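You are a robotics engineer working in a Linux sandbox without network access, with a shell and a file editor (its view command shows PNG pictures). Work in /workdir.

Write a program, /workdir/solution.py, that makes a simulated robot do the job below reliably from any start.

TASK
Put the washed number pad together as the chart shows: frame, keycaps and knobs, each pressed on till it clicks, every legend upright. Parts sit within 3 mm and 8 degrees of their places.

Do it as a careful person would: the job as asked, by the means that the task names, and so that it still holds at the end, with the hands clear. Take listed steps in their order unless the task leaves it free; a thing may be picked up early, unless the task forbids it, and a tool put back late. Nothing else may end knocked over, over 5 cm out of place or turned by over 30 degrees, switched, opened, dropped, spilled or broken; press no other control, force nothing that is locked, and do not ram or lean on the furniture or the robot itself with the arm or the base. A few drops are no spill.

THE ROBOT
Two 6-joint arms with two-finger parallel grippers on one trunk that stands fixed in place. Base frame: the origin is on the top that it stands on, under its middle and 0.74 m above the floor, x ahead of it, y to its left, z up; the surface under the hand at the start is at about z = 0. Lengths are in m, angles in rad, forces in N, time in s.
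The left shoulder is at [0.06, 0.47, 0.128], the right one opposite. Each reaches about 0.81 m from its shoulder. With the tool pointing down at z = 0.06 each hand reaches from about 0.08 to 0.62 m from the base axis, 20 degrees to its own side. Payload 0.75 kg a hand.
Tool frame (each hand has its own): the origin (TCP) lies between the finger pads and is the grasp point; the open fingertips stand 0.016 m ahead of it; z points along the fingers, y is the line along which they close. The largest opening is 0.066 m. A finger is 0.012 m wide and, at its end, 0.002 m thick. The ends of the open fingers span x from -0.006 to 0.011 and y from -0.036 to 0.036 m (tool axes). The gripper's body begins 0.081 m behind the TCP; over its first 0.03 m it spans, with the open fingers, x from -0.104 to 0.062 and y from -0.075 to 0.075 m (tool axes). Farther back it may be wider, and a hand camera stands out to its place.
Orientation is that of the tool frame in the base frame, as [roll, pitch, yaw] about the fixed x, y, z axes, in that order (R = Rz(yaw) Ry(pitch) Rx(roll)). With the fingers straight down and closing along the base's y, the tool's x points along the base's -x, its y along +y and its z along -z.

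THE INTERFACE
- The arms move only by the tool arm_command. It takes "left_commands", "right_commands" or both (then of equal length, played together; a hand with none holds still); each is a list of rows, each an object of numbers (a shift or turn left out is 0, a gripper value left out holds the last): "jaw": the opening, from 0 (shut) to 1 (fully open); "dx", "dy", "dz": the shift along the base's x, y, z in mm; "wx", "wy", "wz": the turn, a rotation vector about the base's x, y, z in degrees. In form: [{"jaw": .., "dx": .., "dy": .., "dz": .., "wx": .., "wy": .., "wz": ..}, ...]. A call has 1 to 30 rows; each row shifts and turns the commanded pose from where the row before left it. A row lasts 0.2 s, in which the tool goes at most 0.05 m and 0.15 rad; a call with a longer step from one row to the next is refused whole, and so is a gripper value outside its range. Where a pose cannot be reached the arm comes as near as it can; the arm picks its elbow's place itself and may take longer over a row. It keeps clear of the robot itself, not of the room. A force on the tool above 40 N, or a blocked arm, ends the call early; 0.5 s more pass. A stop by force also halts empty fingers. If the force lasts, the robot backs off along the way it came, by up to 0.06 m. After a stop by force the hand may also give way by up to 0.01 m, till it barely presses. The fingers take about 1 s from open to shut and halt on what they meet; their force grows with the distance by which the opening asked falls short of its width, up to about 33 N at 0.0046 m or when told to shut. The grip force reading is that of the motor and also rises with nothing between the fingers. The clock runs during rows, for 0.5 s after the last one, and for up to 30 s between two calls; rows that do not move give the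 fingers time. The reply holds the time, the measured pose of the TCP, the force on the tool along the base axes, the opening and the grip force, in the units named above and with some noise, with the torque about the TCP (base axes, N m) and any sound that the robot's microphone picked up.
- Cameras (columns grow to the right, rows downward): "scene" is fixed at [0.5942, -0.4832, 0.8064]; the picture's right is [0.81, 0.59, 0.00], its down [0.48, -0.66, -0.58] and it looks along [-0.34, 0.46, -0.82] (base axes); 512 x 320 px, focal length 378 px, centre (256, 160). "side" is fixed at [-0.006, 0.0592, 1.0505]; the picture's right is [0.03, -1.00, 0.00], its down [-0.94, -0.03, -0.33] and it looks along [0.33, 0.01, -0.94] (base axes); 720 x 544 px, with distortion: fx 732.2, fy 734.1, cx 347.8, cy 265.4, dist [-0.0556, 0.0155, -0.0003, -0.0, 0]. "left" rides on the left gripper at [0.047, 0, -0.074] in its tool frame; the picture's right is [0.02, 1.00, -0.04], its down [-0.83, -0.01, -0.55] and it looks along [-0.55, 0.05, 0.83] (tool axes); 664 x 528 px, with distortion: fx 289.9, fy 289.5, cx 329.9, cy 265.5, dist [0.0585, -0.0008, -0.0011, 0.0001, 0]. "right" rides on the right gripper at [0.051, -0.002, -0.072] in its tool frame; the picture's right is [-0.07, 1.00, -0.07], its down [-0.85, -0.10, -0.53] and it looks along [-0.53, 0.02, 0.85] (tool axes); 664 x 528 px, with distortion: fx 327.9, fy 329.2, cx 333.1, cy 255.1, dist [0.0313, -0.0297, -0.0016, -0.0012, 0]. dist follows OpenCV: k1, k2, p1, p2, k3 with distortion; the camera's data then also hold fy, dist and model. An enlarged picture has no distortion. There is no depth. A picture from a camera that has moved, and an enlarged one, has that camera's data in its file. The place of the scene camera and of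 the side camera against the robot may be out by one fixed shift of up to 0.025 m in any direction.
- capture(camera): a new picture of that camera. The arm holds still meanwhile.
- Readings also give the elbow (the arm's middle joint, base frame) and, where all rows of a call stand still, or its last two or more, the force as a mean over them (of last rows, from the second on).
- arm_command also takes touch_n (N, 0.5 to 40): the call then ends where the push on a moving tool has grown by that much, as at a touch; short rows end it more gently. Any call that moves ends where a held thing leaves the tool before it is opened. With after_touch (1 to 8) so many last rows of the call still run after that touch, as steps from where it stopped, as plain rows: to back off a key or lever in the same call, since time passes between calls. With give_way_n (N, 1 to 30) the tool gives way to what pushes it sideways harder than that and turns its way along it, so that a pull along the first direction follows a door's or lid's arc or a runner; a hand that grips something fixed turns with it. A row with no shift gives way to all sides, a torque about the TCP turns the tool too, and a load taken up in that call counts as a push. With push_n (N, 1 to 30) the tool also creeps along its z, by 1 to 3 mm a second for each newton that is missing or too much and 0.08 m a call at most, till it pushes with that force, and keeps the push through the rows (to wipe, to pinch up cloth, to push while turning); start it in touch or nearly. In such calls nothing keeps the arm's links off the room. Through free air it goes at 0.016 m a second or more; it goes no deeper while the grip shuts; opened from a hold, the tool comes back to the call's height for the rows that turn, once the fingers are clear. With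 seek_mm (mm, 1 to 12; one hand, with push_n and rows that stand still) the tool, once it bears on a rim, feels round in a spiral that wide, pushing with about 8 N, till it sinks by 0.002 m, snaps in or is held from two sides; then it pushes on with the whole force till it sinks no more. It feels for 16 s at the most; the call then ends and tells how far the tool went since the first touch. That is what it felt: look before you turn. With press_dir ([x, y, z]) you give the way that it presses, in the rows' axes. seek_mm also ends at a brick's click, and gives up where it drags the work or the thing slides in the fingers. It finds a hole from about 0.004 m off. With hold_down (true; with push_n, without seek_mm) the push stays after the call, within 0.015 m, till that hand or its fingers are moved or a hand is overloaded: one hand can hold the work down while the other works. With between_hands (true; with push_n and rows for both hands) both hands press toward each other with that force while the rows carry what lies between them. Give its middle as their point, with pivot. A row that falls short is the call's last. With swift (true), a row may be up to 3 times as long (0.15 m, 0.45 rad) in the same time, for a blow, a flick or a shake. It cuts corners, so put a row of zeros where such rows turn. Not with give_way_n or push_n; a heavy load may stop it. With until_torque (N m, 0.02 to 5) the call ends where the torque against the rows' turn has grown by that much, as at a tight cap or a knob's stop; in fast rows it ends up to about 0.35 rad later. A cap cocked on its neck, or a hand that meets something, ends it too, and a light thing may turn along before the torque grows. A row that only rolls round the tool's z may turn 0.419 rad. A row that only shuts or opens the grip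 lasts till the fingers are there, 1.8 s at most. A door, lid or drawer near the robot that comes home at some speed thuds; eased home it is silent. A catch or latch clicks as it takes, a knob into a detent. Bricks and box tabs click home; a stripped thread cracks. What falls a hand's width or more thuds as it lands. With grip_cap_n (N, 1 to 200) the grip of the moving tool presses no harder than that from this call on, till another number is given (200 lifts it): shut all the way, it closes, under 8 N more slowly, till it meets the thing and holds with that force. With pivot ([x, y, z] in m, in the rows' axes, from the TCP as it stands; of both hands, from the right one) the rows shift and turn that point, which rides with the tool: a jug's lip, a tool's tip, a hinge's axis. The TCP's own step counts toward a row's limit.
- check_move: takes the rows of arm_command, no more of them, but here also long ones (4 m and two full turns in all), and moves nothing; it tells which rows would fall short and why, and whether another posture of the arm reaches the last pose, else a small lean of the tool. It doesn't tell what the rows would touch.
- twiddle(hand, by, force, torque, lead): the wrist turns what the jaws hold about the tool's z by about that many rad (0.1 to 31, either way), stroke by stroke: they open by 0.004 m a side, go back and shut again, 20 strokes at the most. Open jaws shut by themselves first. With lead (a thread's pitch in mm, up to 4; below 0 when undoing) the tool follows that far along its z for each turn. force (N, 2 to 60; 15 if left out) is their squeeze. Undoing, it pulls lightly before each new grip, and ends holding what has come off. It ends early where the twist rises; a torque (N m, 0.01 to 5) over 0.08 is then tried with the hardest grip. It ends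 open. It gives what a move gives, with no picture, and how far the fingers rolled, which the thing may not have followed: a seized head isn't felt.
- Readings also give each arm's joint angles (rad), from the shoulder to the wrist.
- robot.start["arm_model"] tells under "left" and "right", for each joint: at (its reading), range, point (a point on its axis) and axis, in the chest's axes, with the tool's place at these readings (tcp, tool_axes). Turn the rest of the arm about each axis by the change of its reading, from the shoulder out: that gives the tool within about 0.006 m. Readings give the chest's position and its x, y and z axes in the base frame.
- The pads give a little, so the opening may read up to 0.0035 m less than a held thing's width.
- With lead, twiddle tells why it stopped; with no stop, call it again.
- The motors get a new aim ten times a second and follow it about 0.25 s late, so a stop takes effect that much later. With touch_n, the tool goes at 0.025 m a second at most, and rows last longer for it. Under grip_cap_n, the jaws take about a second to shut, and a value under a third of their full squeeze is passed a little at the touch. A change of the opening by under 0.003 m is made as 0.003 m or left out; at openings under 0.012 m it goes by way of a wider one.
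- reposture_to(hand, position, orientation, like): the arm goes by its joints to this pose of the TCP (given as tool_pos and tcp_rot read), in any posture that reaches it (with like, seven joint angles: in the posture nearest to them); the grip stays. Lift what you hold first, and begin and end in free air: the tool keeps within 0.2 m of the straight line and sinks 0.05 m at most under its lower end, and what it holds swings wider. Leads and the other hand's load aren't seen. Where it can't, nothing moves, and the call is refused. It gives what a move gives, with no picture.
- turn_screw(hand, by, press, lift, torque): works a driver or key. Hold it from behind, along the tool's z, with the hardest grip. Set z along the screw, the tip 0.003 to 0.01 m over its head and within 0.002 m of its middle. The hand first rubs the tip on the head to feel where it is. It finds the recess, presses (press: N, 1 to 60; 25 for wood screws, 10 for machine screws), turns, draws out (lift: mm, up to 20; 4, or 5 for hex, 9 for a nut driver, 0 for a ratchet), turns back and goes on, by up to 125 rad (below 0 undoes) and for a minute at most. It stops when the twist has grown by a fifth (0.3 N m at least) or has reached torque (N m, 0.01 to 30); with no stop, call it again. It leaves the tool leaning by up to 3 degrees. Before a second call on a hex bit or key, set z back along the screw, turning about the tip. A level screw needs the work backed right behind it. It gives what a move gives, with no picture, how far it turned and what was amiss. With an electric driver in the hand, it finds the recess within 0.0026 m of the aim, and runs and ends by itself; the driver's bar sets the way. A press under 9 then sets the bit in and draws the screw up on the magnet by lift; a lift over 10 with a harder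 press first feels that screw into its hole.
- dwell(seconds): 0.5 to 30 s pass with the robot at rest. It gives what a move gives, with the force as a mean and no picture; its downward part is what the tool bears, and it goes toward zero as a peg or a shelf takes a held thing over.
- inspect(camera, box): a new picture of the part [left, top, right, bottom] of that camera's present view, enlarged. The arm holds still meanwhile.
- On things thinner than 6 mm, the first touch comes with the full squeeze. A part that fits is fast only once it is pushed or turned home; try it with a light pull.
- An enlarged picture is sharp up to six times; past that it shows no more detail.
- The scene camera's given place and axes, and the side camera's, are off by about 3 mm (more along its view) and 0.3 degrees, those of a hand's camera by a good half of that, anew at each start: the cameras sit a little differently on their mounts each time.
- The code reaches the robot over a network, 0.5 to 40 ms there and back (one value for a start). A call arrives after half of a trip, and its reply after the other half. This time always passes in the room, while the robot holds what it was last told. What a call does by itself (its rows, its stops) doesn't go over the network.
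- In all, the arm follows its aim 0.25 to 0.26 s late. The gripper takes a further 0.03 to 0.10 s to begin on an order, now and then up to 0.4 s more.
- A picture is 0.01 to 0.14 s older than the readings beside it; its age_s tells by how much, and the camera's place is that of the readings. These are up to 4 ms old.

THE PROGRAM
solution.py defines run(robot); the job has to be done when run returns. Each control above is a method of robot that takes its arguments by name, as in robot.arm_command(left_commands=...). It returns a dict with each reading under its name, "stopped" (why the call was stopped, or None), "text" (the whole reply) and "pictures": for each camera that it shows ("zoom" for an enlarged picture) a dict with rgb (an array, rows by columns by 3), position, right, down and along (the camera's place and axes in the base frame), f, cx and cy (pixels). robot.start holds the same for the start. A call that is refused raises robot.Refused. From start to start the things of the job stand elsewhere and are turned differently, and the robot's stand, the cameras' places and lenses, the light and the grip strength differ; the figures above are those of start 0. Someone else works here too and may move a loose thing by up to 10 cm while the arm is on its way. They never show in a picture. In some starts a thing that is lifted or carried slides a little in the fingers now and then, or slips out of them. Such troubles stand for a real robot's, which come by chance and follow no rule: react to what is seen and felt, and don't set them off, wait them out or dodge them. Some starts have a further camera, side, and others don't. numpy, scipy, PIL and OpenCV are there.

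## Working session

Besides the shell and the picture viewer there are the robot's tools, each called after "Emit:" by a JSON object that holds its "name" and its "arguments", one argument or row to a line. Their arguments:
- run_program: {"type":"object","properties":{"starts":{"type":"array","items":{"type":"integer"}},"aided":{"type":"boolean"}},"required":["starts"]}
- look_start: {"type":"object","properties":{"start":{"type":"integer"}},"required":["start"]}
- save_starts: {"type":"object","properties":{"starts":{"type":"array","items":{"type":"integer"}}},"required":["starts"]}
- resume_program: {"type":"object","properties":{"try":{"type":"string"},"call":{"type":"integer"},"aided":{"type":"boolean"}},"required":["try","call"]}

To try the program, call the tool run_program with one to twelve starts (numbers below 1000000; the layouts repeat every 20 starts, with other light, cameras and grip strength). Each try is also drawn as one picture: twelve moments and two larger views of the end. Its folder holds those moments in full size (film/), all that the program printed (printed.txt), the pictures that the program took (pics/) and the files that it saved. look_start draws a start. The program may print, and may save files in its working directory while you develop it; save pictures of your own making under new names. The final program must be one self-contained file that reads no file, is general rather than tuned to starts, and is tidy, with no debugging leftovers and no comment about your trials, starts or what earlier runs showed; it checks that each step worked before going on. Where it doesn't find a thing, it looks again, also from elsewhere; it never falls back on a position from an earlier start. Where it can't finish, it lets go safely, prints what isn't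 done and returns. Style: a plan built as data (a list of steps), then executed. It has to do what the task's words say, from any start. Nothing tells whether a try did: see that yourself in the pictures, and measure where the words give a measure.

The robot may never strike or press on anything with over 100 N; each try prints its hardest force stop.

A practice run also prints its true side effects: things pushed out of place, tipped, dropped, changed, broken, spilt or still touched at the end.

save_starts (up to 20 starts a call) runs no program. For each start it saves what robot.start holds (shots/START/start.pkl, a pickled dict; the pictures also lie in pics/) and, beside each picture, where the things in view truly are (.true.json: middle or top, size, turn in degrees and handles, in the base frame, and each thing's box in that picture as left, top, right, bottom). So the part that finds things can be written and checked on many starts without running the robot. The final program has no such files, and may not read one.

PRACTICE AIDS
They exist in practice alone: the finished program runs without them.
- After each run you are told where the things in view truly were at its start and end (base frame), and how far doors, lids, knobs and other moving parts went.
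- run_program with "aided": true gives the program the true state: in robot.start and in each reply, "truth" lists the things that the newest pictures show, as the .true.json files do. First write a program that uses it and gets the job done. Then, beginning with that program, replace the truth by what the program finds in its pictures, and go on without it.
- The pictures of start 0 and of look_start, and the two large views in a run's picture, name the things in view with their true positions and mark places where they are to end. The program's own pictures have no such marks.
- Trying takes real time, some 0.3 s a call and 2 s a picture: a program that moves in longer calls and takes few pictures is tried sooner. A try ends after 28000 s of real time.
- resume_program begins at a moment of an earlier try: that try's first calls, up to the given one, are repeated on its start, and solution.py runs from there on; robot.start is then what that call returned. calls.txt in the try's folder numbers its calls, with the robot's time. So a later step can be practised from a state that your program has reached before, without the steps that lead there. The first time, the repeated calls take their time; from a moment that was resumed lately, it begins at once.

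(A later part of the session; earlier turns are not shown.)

```bash
cd /workdir; python3 -c "
import pickle,json,glob
for s in range(20):
    d=pickle.load(open(f'shots/{s}/start.pkl','rb'))
    th={}
    for f in glob.glob(f'shots/{s}/pics/*.true.json'):
        for t in json.load(open(f))['things']: th[t['name']]=t
    print('start',s,d['left_tool_pos'],d['right_tool_pos'],d['chest position'], list(d['pictures']), d['arm_model']['left']['point'][1], d['arm_model']['right']['point'][1])
    for c,p in d['pictures'].items(): print('   ',c,p['position'],p['along'],p['f'],p['rgb'].shape)
    print('   ','; '.join(f\"{n.replace(' keycap','')} {t['centre']} {t['yaw']:.0f}\"+(f\" T{t['tilt']}\" if t['tilt'] else '') for n,t in th.items()))
    print('   ',th['number pad']['size'],th['top frame']['size'])
"
```

```text
start 0 [0.3731, 0.1896, 0.2172] [0.3229, -0.1466, 0.2175] [0.0001, 0.0, 0.128] ['scene', 'right', 'left', 'side'] [0.06, 0.47, 0.0] [0.06, -0.47, 0.0]
    scene [ 0.5942 -0.4832  0.8064] [-0.339   0.4646 -0.8181] 378.2 (320, 512, 3)
    right [ 0.2723 -0.1475  0.2897] [ 0.5214  0.0084 -0.8533] 327.9 (528, 664, 3)
    left [0.3269 0.1891 0.2901] [ 0.5409  0.0556 -0.8392] 289.9 (528, 664, 3)
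    side [-0.006   0.0592  1.0505] [ 0.3273  0.0102 -0.9449] 732.2 (544, 720, 3)
    number pad [0.43, 0.009, 0.019] -7; top frame [0.482, 0.345, 0.004] -153; num lock [0.47, -0.195, 0.006] -10; divide [0.313, 0.26, 0.006] 16; times [0.332, -0.15, 0.006] -154; minus [0.211, -0.18, 0.006] 72; seven [0.422, -0.269, 0.006] -101; eight [0.274, -0.046, 0.006] 155; nine [0.323, 0.206, 0.006] 76; plus [0.432, -0.133, 0.006] -164; four [0.135, 0.372, 0.006] -36; five [0.426, -0.311, 0.006] 9; six [0.099, -0.069, 0.006] 157; one [0.16, -0.241, 0.006] -111; two [0.273, 0.105, 0.006] -130; three [0.316, 0.139, 0.006] 134
    [0.097, 0.138, 0.038] [0.097, 0.138, 0.008]
start 1 [0.3491, 0.2316, 0.2555] [0.3312, -0.127, 0.2625] [0.0001, -0.0, 0.1281] ['scene', 'right', 'left', 'side'] [0.06, 0.47, 0.0] [0.06, -0.47, 0.0]
    scene [0.0878 0.0034 1.0609] [ 0.1807  0.0122 -0.9835] 383.6 (320, 512, 3)
    right [ 0.2803 -0.1218  0.3377] [ 0.614  -0.0379 -0.7883] 313.6 (528, 664, 3)
    left [0.3013 0.2276 0.3255] [ 0.5794  0.0561 -0.8131] 287.8 (528, 664, 3)
    side [-0.1658  0.6938  1.1713] [ 0.3348 -0.4676 -0.8181] 739.5 (544, 720, 3)
    number pad [0.367, -0.011, 0.015] -10; top frame [0.406, 0.401, 0.0] -14; num lock [0.262, 0.049, 0.002] -66; divide [0.274, -0.056, 0.002] 76; times [0.318, 0.106, 0.002] -96; minus [0.456, 0.149, 0.002] 149; seven [0.212, -0.166, 0.002] -136; eight [0.247, -0.151, 0.002] 178; nine [0.198, 0.104, 0.002] -135; plus [0.328, -0.203, 0.002] 13; four [0.273, 0.092, 0.002] -35; five [0.278, -0.206, 0.002] -163; six [0.212, 0.046, 0.002] -37; one [0.311, -0.114, 0.002] 87; two [0.236, 0.333, 0.002] 63; three [0.139, -0.177, 0.002] -66
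    [0.094, 0.135, 0.038] [0.094, 0.135, 0.008]
start 2 [0.3913, 0.3726, 0.2841] [0.3494, -0.0593, 0.21] [0.0001, 0.0001, 0.128] ['scene', 'right', 'left', 'side'] [0.06, 0.47, 0.0] [0.06, -0.47, 0.0]
    scene [-0.0052  0.0712  1.0798] [ 0.1905  0.1118 -0.9753] 381.6 (320, 512, 3)
    right [ 0.3008 -0.0573  0.2844] [ 0.5468  0.0079 -0.8372] 309.4 (528, 664, 3)
    left [0.3485 0.3661 0.3535] [ 0.6099  0.0394 -0.7915] 309.6 (528, 664, 3)
    side [0.5188 0.038  1.3639] [-0.2951 -0.0159 -0.9553] 710.6 (544, 720, 3)
    number pad [0.286, 0.012, 0.014] -98; top frame [0.316, 0.204, -0.001] -90; num lock [0.203, -0.305, 0.001] 77; divide [0.268, 0.091, 0.001] -104; times [0.377, -0.023, 0.001] 168; minus [0.254, -0.211, 0.001] -48; seven [0.128, 0.08, 0.001] 42; eight [0.183, -0.069, 0.001] 166; nine [0.223, 0.099, 0.001] -131; plus [0.152, -0.339, 0.001] -137; four [0.108, -0.196, 0.001] 61; five [0.249, -0.16, 0.001] 61; six [0.047, 0.321, 0.001] -150; one [0.075, -0.036, 0.001] -141; two [0.312, -0.124, 0.001] 20; three [0.235, 0.377, 0.001] 15
    [0.091, 0.13, 0.036] [0.091, 0.13, 0.007]
start 3 [0.3523, 0.0406, 0.2129] [0.3151, -0.3134, 0.2416] [-0.0001, -0.0002, 0.128] ['scene', 'right', 'left', 'side'] [0.06, 0.47, 0.0] [0.06, -0.47, 0.0]
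    scene [0.3788 0.8253 0.3278] [-0.205  -0.9488 -0.2402] 439.6 (320, 512, 3)
    right [ 0.2639 -0.3155  0.3142] [ 0.5401 -0.0432 -0.8405] 309.0 (528, 664, 3)
    left [0.3039 0.041  0.286 ] [ 0.6244  0.0056 -0.7811] 276.4 (528, 664, 3)
    side [-0.0593 -0.0529  1.0646] [ 0.2661 -0.0453 -0.9629] 599.9 (544, 720, 3)
    number pad [0.405, -0.133, 0.016] 14; top frame [0.387, 0.088, 0.001] -97; num lock [0.113, -0.334, 0.003] -65; divide [0.342, 0.179, 0.003] 9; times [0.35, -0.411, 0.003] -54; minus [0.281, 0.192, 0.003] 115; seven [0.262, -0.067, 0.003] -176; eight [0.131, 0.304, 0.003] -143; nine [0.399, -0.241, 0.003] 75; plus [0.481, -0.105, 0.003] 113; four [0.42, 0.165, 0.003] -27; five [0.237, -0.167, 0.003] -160; six [0.178, 0.182, 0.003] -41; one [0.44, -0.385, 0.003] 37; two [0.455, -0.429, 0.003] -140; three [0.462, 0.154, 0.003] -94
    [0.092, 0.131, 0.036] [0.092, 0.131, 0.007]
start 4 [0.3731, 0.1892, 0.2129] [0.3399, -0.098, 0.2119] [0.0001, -0.0, 0.1278] ['scene', 'right', 'left', 'side'] [0.06, 0.47, 0.0] [0.06, -0.47, 0.0]
    scene [-0.286   0.5572  0.6221] [ 0.5741 -0.5872 -0.5707] 439.6 (320, 512, 3)
    right [ 0.2884 -0.0964  0.2851] [ 0.5267 -0.0627 -0.8478] 287.9 (528, 664, 3)
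    left [0.327  0.1913 0.2827] [ 0.4965  0.1085 -0.8612] 286.9 (528, 664, 3)
    side [-0.1263  0.0912  0.991 ] [ 0.3414 -0.0577 -0.9381] 684.4 (544, 720, 3)
    number pad [0.198, -0.027, 0.014] 105; top frame [0.289, 0.126, 0.0] -79; num lock [0.152, -0.139, 0.002] -42; divide [0.369, 0.022, 0.002] -162; times [0.213, 0.346, 0.002] 71; minus [0.239, 0.295, 0.002] -11; seven [0.204, -0.318, 0.002] -177; eight [0.223, -0.263, 0.002] -175; nine [0.367, -0.111, 0.002] -131; plus [0.206, -0.405, 0.002] 90; four [0.303, -0.109, 0.002] 173; five [0.386, -0.311, 0.002] -9; six [0.334, -0.129, 0.002] 85; one [0.094, -0.248, 0.002] -166; two [0.178, 0.23, 0.002] 43; three [0.319, 0.038, 0.002] 89
    [0.091, 0.129, 0.036] [0.091, 0.129, 0.007]
start 5 [0.3534, 0.0241, 0.2086] [0.3217, -0.268, 0.2666] [0.0, -0.0, 0.1279] ['scene', 'right', 'left', 'side'] [0.06, 0.47, 0.0] [0.06, -0.47, 0.0]
    scene [-0.2112  0.5923  0.6361] [ 0.4898 -0.6688 -0.5593] 410.4 (320, 512, 3)
    right [ 0.2771 -0.2695  0.3364] [ 0.5552 -0.0089 -0.8317] 282.2 (528, 664, 3)
    left [0.3017 0.0155 0.2834] [ 0.5158  0.0388 -0.8559] 320.8 (528, 664, 3)
    side [1.0000e-03 4.3600e-02 1.0402e+00] [ 0.2473 -0.044  -0.968 ] 585.9 (544, 720, 3)
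    number pad [0.147, -0.284, 0.012] 86; top frame [0.459, 0.055, -0.003] 76; num lock [0.362, -0.067, -0.001] -22; divide [0.383, -0.133, -0.001] 146; times [0.385, 0.343, -0.001] 123; minus [0.266, -0.066, -0.001] -27; seven [0.428, -0.205, -0.001] -159; eight [0.377, -0.442, -0.001] -12; nine [0.033, -0.324, -0.001] 129; plus [0.239, 0.269, -0.001] 152; four [0.384, -0.227, -0.001] -78; five [0.297, -0.154, -0.001] -78; six [0.258, -0.021, -0.001] 53; one [0.393, -0.392, -0.001] 101; two [0.222, 0.104, -0.001] 39; three [0.312, -0.031, -0.001] -104
    [0.091, 0.131, 0.036] [0.091, 0.131, 0.007]
start 6 [0.3421, 0.0925, 0.215] [0.3163, -0.2746, 0.272] [0.0, 0.0001, 0.1279] ['scene', 'right', 'left', 'side'] [0.06, 0.47, 0.0] [0.06, -0.47, 0.0]
    scene [-0.0805  0.0072  0.6306] [ 0.5051  0.0458 -0.8619] 213.3 (320, 512, 3)
    right [ 0.2663 -0.2768  0.3456] [ 0.513  -0.0038 -0.8584] 324.0 (528, 664, 3)
    left [0.2937 0.0855 0.2844] [ 0.6094  0.0108 -0.7928] 311.1 (528, 664, 3)
    side [-0.001  -0.546   0.7298] [ 0.3303  0.6247 -0.7076] 739.5 (544, 720, 3)
    number pad [0.37, 0.016, 0.018] -78; top frame [0.431, 0.198, 0.002] 125; num lock [0.357, 0.354, 0.005] -135; divide [0.27, 0.197, 0.005] -151; times [0.457, -0.05, 0.005] -49; minus [0.44, -0.217, 0.005] -69; seven [0.209, 0.003, 0.005] -120; eight [0.246, -0.066, 0.005] -163; nine [0.317, -0.114, 0.005] -61; plus [0.282, -0.334, 0.005] -43; four [0.215, 0.275, 0.005] -56; five [0.115, 0.28, 0.005] -9; six [0.394, -0.106, 0.005] -93; one [0.325, 0.139, 0.005] 138; two [0.082, 0.202, 0.005] 161; three [0.414, -0.174, 0.005] -121
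    [0.099, 0.141, 0.039] [0.099, 0.141, 0.008]
start 7 [0.2897, 0.01, 0.2084] [0.2942, -0.2983, 0.3399] [0.0002, 0.0, 0.128] ['scene', 'right', 'left', 'side'] [0.06, 0.47, 0.0] [0.06, -0.47, 0.0]
    scene [-0.0301 -0.0587  0.9781] [ 0.3463 -0.0777 -0.9349] 439.6 (320, 512, 3)
    right [ 0.2419 -0.2942  0.4146] [ 0.6062 -0.0803 -0.7913] 287.1 (528, 664, 3)
    left [0.2396 0.0046 0.2824] [ 0.5882  0.0686 -0.8058] 323.6 (528, 664, 3)
    side [ 0.6192 -0.1183  0.9783] [-0.3787  0.0185 -0.9253] 710.6 (544, 720, 3)
    number pad [0.345, -0.089, 0.012] -100; top frame [0.384, 0.082, -0.003] -80; num lock [0.456, -0.188, -0.001] 97; divide [0.185, 0.196, -0.001] -27; times [0.285, -0.378, -0.001] 165; minus [0.252, 0.209, -0.001] -13; seven [0.187, -0.2, -0.001] -86; eight [0.483, -0.066, -0.001] -66; nine [0.33, 0.235, -0.001] -107; plus [0.471, -0.431, -0.001] -106; four [0.307, -0.255, -0.001] 22; five [0.103, -0.029, -0.001] 154; six [0.415, -0.184, -0.001] 107; one [0.185, -0.314, -0.001] 87; two [0.237, -0.092, -0.001] -18; three [0.162, -0.113, -0.001] 35
    [0.095, 0.135, 0.038] [0.095, 0.135, 0.008]
start 8 [0.3465, 0.0755, 0.2107] [0.3006, -0.1881, 0.2479] [-0.0, -0.0, 0.1281] ['scene', 'right', 'left', 'side'] [0.06, 0.47, 0.0] [0.06, -0.47, 0.0]
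    scene [0.2617 0.874  0.3893] [-0.0101 -0.9285 -0.3711] 439.6 (320, 512, 3)
    right [ 0.2492 -0.1781  0.3224] [ 0.5753  0.0192 -0.8177] 333.3 (528, 664, 3)
    left [0.2948 0.0743 0.2816] [ 0.5816  0.018  -0.8133] 279.5 (528, 664, 3)
    side [-0.1098 -0.0985  1.0327] [ 0.4504  0.1179 -0.885 ] 710.6 (544, 720, 3)
    number pad [0.335, -0.024, 0.014] 180; top frame [0.321, 0.147, -0.001] 131; num lock [0.428, 0.023, 0.001] -98; divide [0.266, 0.264, 0.001] 157; times [0.404, -0.131, 0.001] -11; minus [0.334, 0.346, 0.001] 108; seven [0.233, -0.077, 0.001] -90; eight [0.365, -0.3, 0.001] -4; nine [0.393, 0.275, 0.001] 77; plus [0.445, -0.402, 0.001] 62; four [0.264, -0.17, 0.001] -49; five [0.427, -0.084, 0.001] -135; six [0.374, -0.225, 0.001] -104; one [0.495, -0.257, 0.001] -44; two [0.237, -0.013, 0.001] 100; three [0.544, -0.168, 0.001] 82
    [0.094, 0.134, 0.037] [0.094, 0.134, 0.008]
start 9 [0.3169, 0.1591, 0.2847] [0.3311, -0.1261, 0.2092] [-0.0001, -0.0, 0.128] ['scene', 'right', 'left', 'side'] [0.06, 0.47, 0.0] [0.06, -0.47, 0.0]
    scene [-0.0947 -0.3737  0.8529] [ 0.4597  0.3567 -0.8133] 384.5 (320, 512, 3)
    right [ 0.283  -0.1163  0.2827] [ 0.6362 -0.0185 -0.7712] 274.4 (528, 664, 3)
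    left [0.2678 0.1581 0.3581] [ 0.549   0.0267 -0.8354] 268.3 (528, 664, 3)
    side [-0.0548  0.796   0.4134] [ 0.403  -0.825  -0.3962] 664.6 (544, 720, 3)
    number pad [0.371, 0.005, 0.01] 108; top frame [0.432, 0.26, -0.005] 100; num lock [0.37, 0.141, -0.003] -107; divide [0.202, 0.321, -0.003] -126; times [0.222, -0.052, -0.003] 4; minus [0.325, 0.299, -0.003] 76; seven [0.198, 0.148, -0.003] 122; eight [0.505, -0.125, -0.003] -77; nine [0.288, 0.151, -0.003] 48; plus [0.236, -0.206, -0.003] -59; four [0.207, -0.315, -0.003] 127; five [0.396, -0.125, -0.003] 20; six [0.479, -0.307, -0.003] 85; one [0.395, -0.082, -0.003] -65; two [0.504, 0.155, -0.003] 90; three [0.444, 0.113, -0.003] 52
    [0.095, 0.136, 0.038] [0.095, 0.136, 0.008]
start 10 [0.289, 0.0202, 0.2134] [0.3197, -0.2705, 0.2619] [0.0, 0.0, 0.1281] ['scene', 'right', 'left', 'side'] [0.06, 0.47, 0.0] [0.06, -0.47, 0.0]
    scene [ 0.0324 -0.2017  1.095 ] [ 0.0914  0.1293 -0.9874] 398.7 (320, 512, 3)
    right [ 0.2672 -0.2619  0.3335] [ 0.5489 -0.0813 -0.8319] 270.6 (528, 664, 3)
    left [0.2375 0.0116 0.2869] [ 0.4966  0.1053 -0.8616] 316.2 (528, 664, 3)
    side [0.522  0.3985 0.9388] [-0.3722 -0.4265 -0.8244] 646.2 (544, 720, 3)
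    number pad [0.304, -0.05, 0.017] -92; top frame [0.333, 0.098, 0.002] -161; num lock [0.174, -0.326, 0.004] -9; divide [0.339, -0.402, 0.004] -58; times [0.162, 0.163, 0.004] 14; minus [0.184, -0.124, 0.004] 90; seven [0.233, -0.416, 0.004] 25; eight [0.456, -0.413, 0.004] 78; nine [0.331, -0.209, 0.004] 127; plus [0.181, 0.341, 0.004] 53; four [0.265, -0.125, 0.004] -37; five [0.229, 0.03, 0.004] -150; six [0.12, 0.259, 0.004] 70; one [0.094, -0.129, 0.004] -57; two [0.154, 0.023, 0.004] 36; three [0.173, 0.209, 0.004] -112
    [0.093, 0.133, 0.037] [0.093, 0.133, 0.008]
start 11 [0.3365, 0.1129, 0.2577] [0.3356, -0.1138, 0.2416] [0.0003, 0.0002, 0.128] ['scene', 'right', 'left', 'side'] [0.06, 0.47, 0.0] [0.06, -0.47, 0.0]
    scene [-0.2711 -0.536   0.6251] [ 0.5939  0.5618 -0.576 ] 392.7 (320, 512, 3)
    right [ 0.2881 -0.1146  0.3153] [ 0.5275 -0.0359 -0.8487] 296.9 (528, 664, 3)
    left [0.2857 0.1032 0.3285] [ 0.5447 -0.0224 -0.8383] 296.1 (528, 664, 3)
    side [-0.1041  0.2173  1.3452] [ 0.2737 -0.1704 -0.9466] 710.6 (544, 720, 3)
    number pad [0.333, -0.008, 0.008] -94; top frame [0.376, 0.134, -0.006] 44; num lock [0.409, -0.369, -0.004] 5; divide [0.287, -0.151, -0.004] -49; times [0.44, -0.137, -0.004] 97; minus [0.299, 0.3, -0.004] -78; seven [0.169, -0.023, -0.004] -88; eight [0.153, 0.259, -0.004] 171; nine [0.328, -0.117, -0.004] -37; plus [0.354, -0.338, -0.004] 6; four [0.343, -0.222, -0.004] -75; five [0.373, -0.164, -0.004] 19; six [0.262, -0.338, -0.004] -97; one [0.239, -0.13, -0.004] 34; two [0.483, -0.185, -0.004] 17; three [0.048, -0.186, -0.004] 145
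    [0.091, 0.129, 0.036] [0.091, 0.129, 0.007]
start 12 [0.3791, 0.1782, 0.2086] [0.3454, -0.0766, 0.2072] [-0.0001, 0.0001, 0.1281] ['scene', 'right', 'left', 'side'] [0.06, 0.47, 0.0] [0.06, -0.47, 0.0]
    scene [-0.2881 -0.3106  0.8414] [ 0.4271  0.407  -0.8075] 407.6 (320, 512, 3)
    right [ 0.2958 -0.0676  0.2825] [ 0.609  -0.112  -0.7851] 286.0 (528, 664, 3)
    left [0.3343 0.1761 0.2813] [ 0.5227  0.028  -0.8521] 315.1 (528, 664, 3)
    side [-0.1563  0.0023  1.3639] [ 0.2574  0.0632 -0.9642] 710.6 (544, 720, 3)
    number pad [0.146, -0.201, 0.01] 104; top frame [0.326, 0.166, -0.005] 87; num lock [0.273, -0.288, -0.003] 25; divide [0.246, 0.399, -0.003] -177; times [0.283, -0.041, -0.003] 76; minus [0.064, 0.119, -0.003] 53; seven [0.213, 0.098, -0.003] -114; eight [0.368, 0.062, -0.003] 156; nine [0.485, 0.308, -0.003] 128; plus [0.347, -0.056, -0.003] -41; four [0.355, -0.001, -0.003] 137; five [0.364, -0.26, -0.003] -109; six [0.139, 0.09, -0.003] 118; one [0.284, -0.214, -0.003] 81; two [0.27, 0.06, -0.003] 52; three [0.324, 0.093, -0.003] 50
    [0.093, 0.132, 0.037] [0.093, 0.132, 0.008]
start 13 [0.34, 0.1002, 0.2524] [0.3092, -0.1738, 0.2459] [0.0001, -0.0, 0.128] ['scene', 'right', 'left', 'side'] [0.06, 0.47, 0.0] [0.06, -0.47, 0.0]
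    scene [ 0.0702 -0.463   0.8918] [ 0.1983  0.4763 -0.8566] 431.7 (320, 512, 3)
    right [ 0.261  -0.1662  0.3162] [ 0.6222 -0.0998 -0.7765] 251.5 (528, 664, 3)
    left [0.2951 0.0982 0.3214] [ 0.5138  0.0803 -0.8542] 283.3 (528, 664, 3)
    side [-0.5251  0.5638  0.308 ] [ 0.7899 -0.5859 -0.1809] 739.5 (544, 720, 3)
    number pad [0.265, 0.095, 0.018] 67; top frame [0.397, 0.302, 0.003] -2; num lock [0.335, 0.419, 0.005] 154; divide [0.201, -0.228, 0.005] -102; times [0.243, -0.063, 0.005] 101; minus [0.335, -0.241, 0.005] -167; seven [0.028, -0.139, 0.005] 55; eight [0.196, 0.436, 0.005] -159; nine [0.429, 0.098, 0.005] 86; plus [0.233, 0.212, 0.005] 16; four [0.145, 0.241, 0.005] -79; five [0.344, -0.102, 0.005] -23; six [0.057, 0.204, 0.005] 35; one [0.18, -0.1, 0.005] -132; two [0.401, -0.072, 0.005] -43; three [0.409, 0.153, 0.005] 78
    [0.095, 0.136, 0.038] [0.095, 0.136, 0.008]
start 14 [0.3109, 0.334, 0.3028] [0.3955, -0.4699, 0.2041] [0.0, 0.0, 0.128] ['scene', 'right', 'left', 'side'] [0.06, 0.47, 0.0] [0.06, -0.47, 0.0]
    scene [-0.3575  0.4133  0.8456] [ 0.5546 -0.3394 -0.7597] 372.0 (320, 512, 3)
    right [ 0.3489 -0.4618  0.2789] [ 0.5909 -0.0734 -0.8034] 297.9 (528, 664, 3)
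    left [0.2667 0.3356 0.3729] [ 0.5701  0.0336 -0.821 ] 300.3 (528, 664, 3)
    side [0.2632 0.8891 0.4017] [-0.19   -0.9055 -0.3795] 639.9 (544, 720, 3)
    number pad [0.072, 0.191, 0.012] -68; top frame [0.35, 0.226, -0.003] 10; num lock [0.274, -0.099, -0.001] -105; divide [0.166, -0.343, -0.001] 135; times [0.089, 0.346, -0.001] -34; minus [0.261, 0.068, -0.001] 24; seven [0.262, -0.043, -0.001] -84; eight [0.101, -0.183, -0.001] 149; nine [0.242, -0.257, -0.001] -74; plus [0.03, -0.101, -0.001] 125; four [0.406, -0.229, -0.001] -30; five [0.269, -0.17, -0.001] 108; six [0.195, 0.133, -0.001] 139; one [0.187, -0.192, -0.001] -68; two [0.188, 0.226, -0.001] 22; three [0.456, -0.282, -0.001] 37
    [0.098, 0.14, 0.039] [0.098, 0.14, 0.008]
start 15 [0.2998, 0.1883, 0.2976] [0.2762, -0.089, 0.2618] [-0.0, -0.0001, 0.128] ['scene', 'right', 'left', 'side'] [0.06, 0.47, 0.0] [0.06, -0.47, 0.0]
    scene [0.2713 0.9596 0.3269] [ 0.024  -0.9514 -0.3069] 436.2 (320, 512, 3)
    right [ 0.2246 -0.0801  0.3356] [ 0.5362 -0.0012 -0.8441] 312.8 (528, 664, 3)
    left [0.2479 0.1867 0.3703] [ 0.6385  0.0097 -0.7696] 305.3 (528, 664, 3)
    side [-0.0309  0.1442  1.0201] [ 0.3087 -0.1022 -0.9456] 650.7 (544, 720, 3)
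    number pad [0.323, 0.046, 0.011] -11; top frame [0.372, 0.18, -0.004] -98; num lock [0.388, -0.098, -0.001] 135; divide [0.297, -0.303, -0.001] -94; times [0.438, 0.055, -0.001] -143; minus [0.242, -0.102, -0.001] 4; seven [0.324, -0.239, -0.001] -158; eight [0.219, 0.018, -0.001] -136; nine [0.46, 0.303, -0.001] 139; plus [0.154, -0.264, -0.001] 17; four [0.171, 0.172, -0.001] 98; five [0.486, 0.19, -0.001] -78; six [0.223, 0.117, -0.001] 171; one [0.385, 0.435, -0.001] -101; two [0.341, -0.332, -0.001] -4; three [0.168, -0.004, -0.001] 83
    [0.092, 0.131, 0.037] [0.092, 0.131, 0.008]
start 16 [0.3278, 0.1346, 0.2424] [0.3193, -0.1534, 0.2103] [-0.0001, 0.0002, 0.1281] ['scene', 'right', 'left', 'side'] [0.06, 0.47, 0.0] [0.06, -0.47, 0.0]
    scene [0.365  0.6935 0.5904] [-0.3298 -0.72   -0.6106] 388.5 (320, 512, 3)
    right [ 0.2651 -0.1522  0.2859] [ 0.5157 -0.0298 -0.8563] 304.3 (528, 664, 3)
    left [0.2834 0.1274 0.314 ] [ 0.5642  0.0379 -0.8247] 277.3 (528, 664, 3)
    side [-0.1938 -0.1735  0.9724] [ 0.3538  0.2214 -0.9087] 705.7 (544, 720, 3)
    number pad [0.254, -0.015, 0.011] -96; top frame [0.243, 0.157, -0.004] 87; num lock [0.163, 0.073, -0.002] 122; divide [0.083, -0.344, -0.002] 168; times [0.185, 0.304, -0.002] -167; minus [0.072, -0.254, -0.002] 10; seven [0.164, -0.285, -0.002] 15; eight [0.011, 0.078, -0.002] -177; nine [0.287, -0.208, -0.002] -71; plus [0.343, 0.128, -0.002] -3; four [0.284, -0.161, -0.002] -69; five [0.295, -0.328, -0.002] 112; six [0.222, -0.242, -0.002] -64; one [0.169, -0.213, -0.002] 131; two [0.151, -0.154, -0.002] 70; three [0.004, -0.174, -0.002] -54
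    [0.092, 0.131, 0.037] [0.092, 0.131, 0.008]
start 17 [0.3516, 0.0466, 0.2073] [0.3149, -0.2766, 0.3232] [-0.0001, 0.0002, 0.128] ['scene', 'right', 'left', 'side'] [0.06, 0.47, 0.0] [0.06, -0.47, 0.0]
    scene [-0.2593  0.6133  0.4313] [ 0.6248 -0.6897 -0.3659] 439.6 (320, 512, 3)
    right [ 0.2706 -0.2774  0.3948] [ 0.6259 -0.0592 -0.7776] 270.7 (528, 664, 3)
    left [0.3013 0.0379 0.2806] [ 0.573  -0.0096 -0.8195] 311.9 (528, 664, 3)
    side [0.3515 0.8228 0.3763] [-0.0725 -0.9222 -0.3797] 710.5 (544, 720, 3)
    number pad [0.355, -0.02, 0.01] 83; top frame [0.257, 0.216, -0.005] -180; num lock [0.371, 0.293, -0.003] 110; divide [0.23, -0.33, -0.003] -45; times [0.331, -0.12, -0.003] 97; minus [0.245, -0.009, -0.003] 128; seven [0.142, -0.024, -0.003] -127; eight [0.257, -0.424, -0.003] 53; nine [0.086, -0.07, -0.003] -42; plus [0.358, -0.169, -0.003] -15; four [0.176, 0.003, -0.003] 30; five [0.141, -0.3, -0.003] -126; six [0.386, 0.186, -0.003] -166; one [0.142, 0.212, -0.003] -41; two [0.365, -0.33, -0.003] -16; three [0.392, 0.366, -0.003] 66
    [0.092, 0.132, 0.037] [0.092, 0.132, 0.008]
start 18 [0.3246, 0.1418, 0.2478] [0.3348, -0.1146, 0.2141] [0.0001, 0.0, 0.128] ['scene', 'right', 'left', 'side'] [0.06, 0.47, 0.0] [0.06, -0.47, 0.0]
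    scene [-0.3242  0.4711  0.7582] [ 0.522  -0.4446 -0.7279] 353.5 (320, 512, 3)
    right [ 0.2838 -0.107   0.2847] [ 0.581  -0.1019 -0.8075] 343.0 (528, 664, 3)
    left [0.2727 0.1397 0.3204] [ 0.6326  0.021  -0.7741] 286.9 (528, 664, 3)
    side [-0.08   -0.1092  1.0138] [ 0.2279  0.1352 -0.9642] 703.6 (544, 720, 3)
    number pad [0.263, -0.015, 0.017] -88; top frame [0.071, 0.159, 0.002] 170; num lock [0.333, 0.196, 0.004] -4; divide [0.204, -0.155, 0.004] 125; times [0.138, 0.048, 0.004] 31; minus [0.328, 0.074, 0.004] 14; seven [0.172, -0.195, 0.004] -102; eight [0.081, 0.026, 0.004] -110; nine [0.274, -0.196, 0.004] -76; plus [0.358, -0.072, 0.004] 163; four [0.031, -0.231, 0.004] -168; five [0.248, -0.333, 0.004] 88; six [0.019, 0.277, 0.004] 122; one [0.332, -0.125, 0.004] 126; two [0.17, 0.33, 0.004] 54; three [0.094, -0.16, 0.004] 142
    [0.096, 0.137, 0.038] [0.096, 0.137, 0.008]
start 19 [0.2707, 0.3193, 0.3349] [0.3953, -0.4702, 0.2037] [0.0002, 0.0001, 0.1281] ['scene', 'right', 'left', 'side'] [0.06, 0.47, 0.0] [0.06, -0.47, 0.0]
    scene [-0.3737  0.2762  0.7765] [ 0.6245 -0.2329 -0.7455] 395.6 (320, 512, 3)
    right [ 0.3529 -0.4732  0.2742] [ 0.5167 -0.0696 -0.8533] 306.4 (528, 664, 3)
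    left [0.2212 0.3157 0.4089] [ 0.5052 -0.0029 -0.863 ] 270.2 (528, 664, 3)
    side [ 0.0703 -0.4112  0.9954] [ 0.1067  0.4424 -0.8905] 696.0 (544, 720, 3)
    number pad [0.307, 0.074, 0.011] -160; top frame [0.342, 0.286, -0.005] 18; num lock [0.176, -0.185, -0.002] -30; divide [0.165, -0.075, -0.002] -33; times [0.251, 0.19, -0.002] -77; minus [0.18, 0.146, -0.002] -3; seven [0.043, -0.173, -0.002] -19; eight [0.237, -0.269, -0.002] 127; nine [0.101, 0.23, -0.002] 51; plus [0.425, -0.046, -0.002] 100; four [0.399, 0.15, -0.002] 87; five [0.358, -0.096, -0.002] -57; six [0.095, 0.287, -0.002] -118; one [0.061, 0.129, -0.002] -66; two [0.412, -0.237, -0.002] -56; three [0.195, 0.207, -0.002] 23
    [0.098, 0.14, 0.039] [0.098, 0.14, 0.008]
```

```bash
cd /workdir; mkdir -p v; python3 -c "
import cv2,numpy as np
for k in range(2):
  ims=[cv2.resize(cv2.imread(f'shots/{s}/pics/000_side.png'),(640,480),interpolation=cv2.INTER_AREA) for s in range(k*9,k*9+9)]
  cv2.imwrite(f'v/side{k}.png',np.vstack([np.hstack(ims[i*3:i*3+3]) for i in range(3)]))
ims=[cv2.resize(cv2.imread(f'shots/{s}/pics/000_scene.png'),(512,320)) for s in range(20)]
cv2.imwrite(f'v/scene.png',np.vstack([np.hstack(ims[i*4:i*4+4]) for i in range(5)]))
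"
```

```text
(no output)
```

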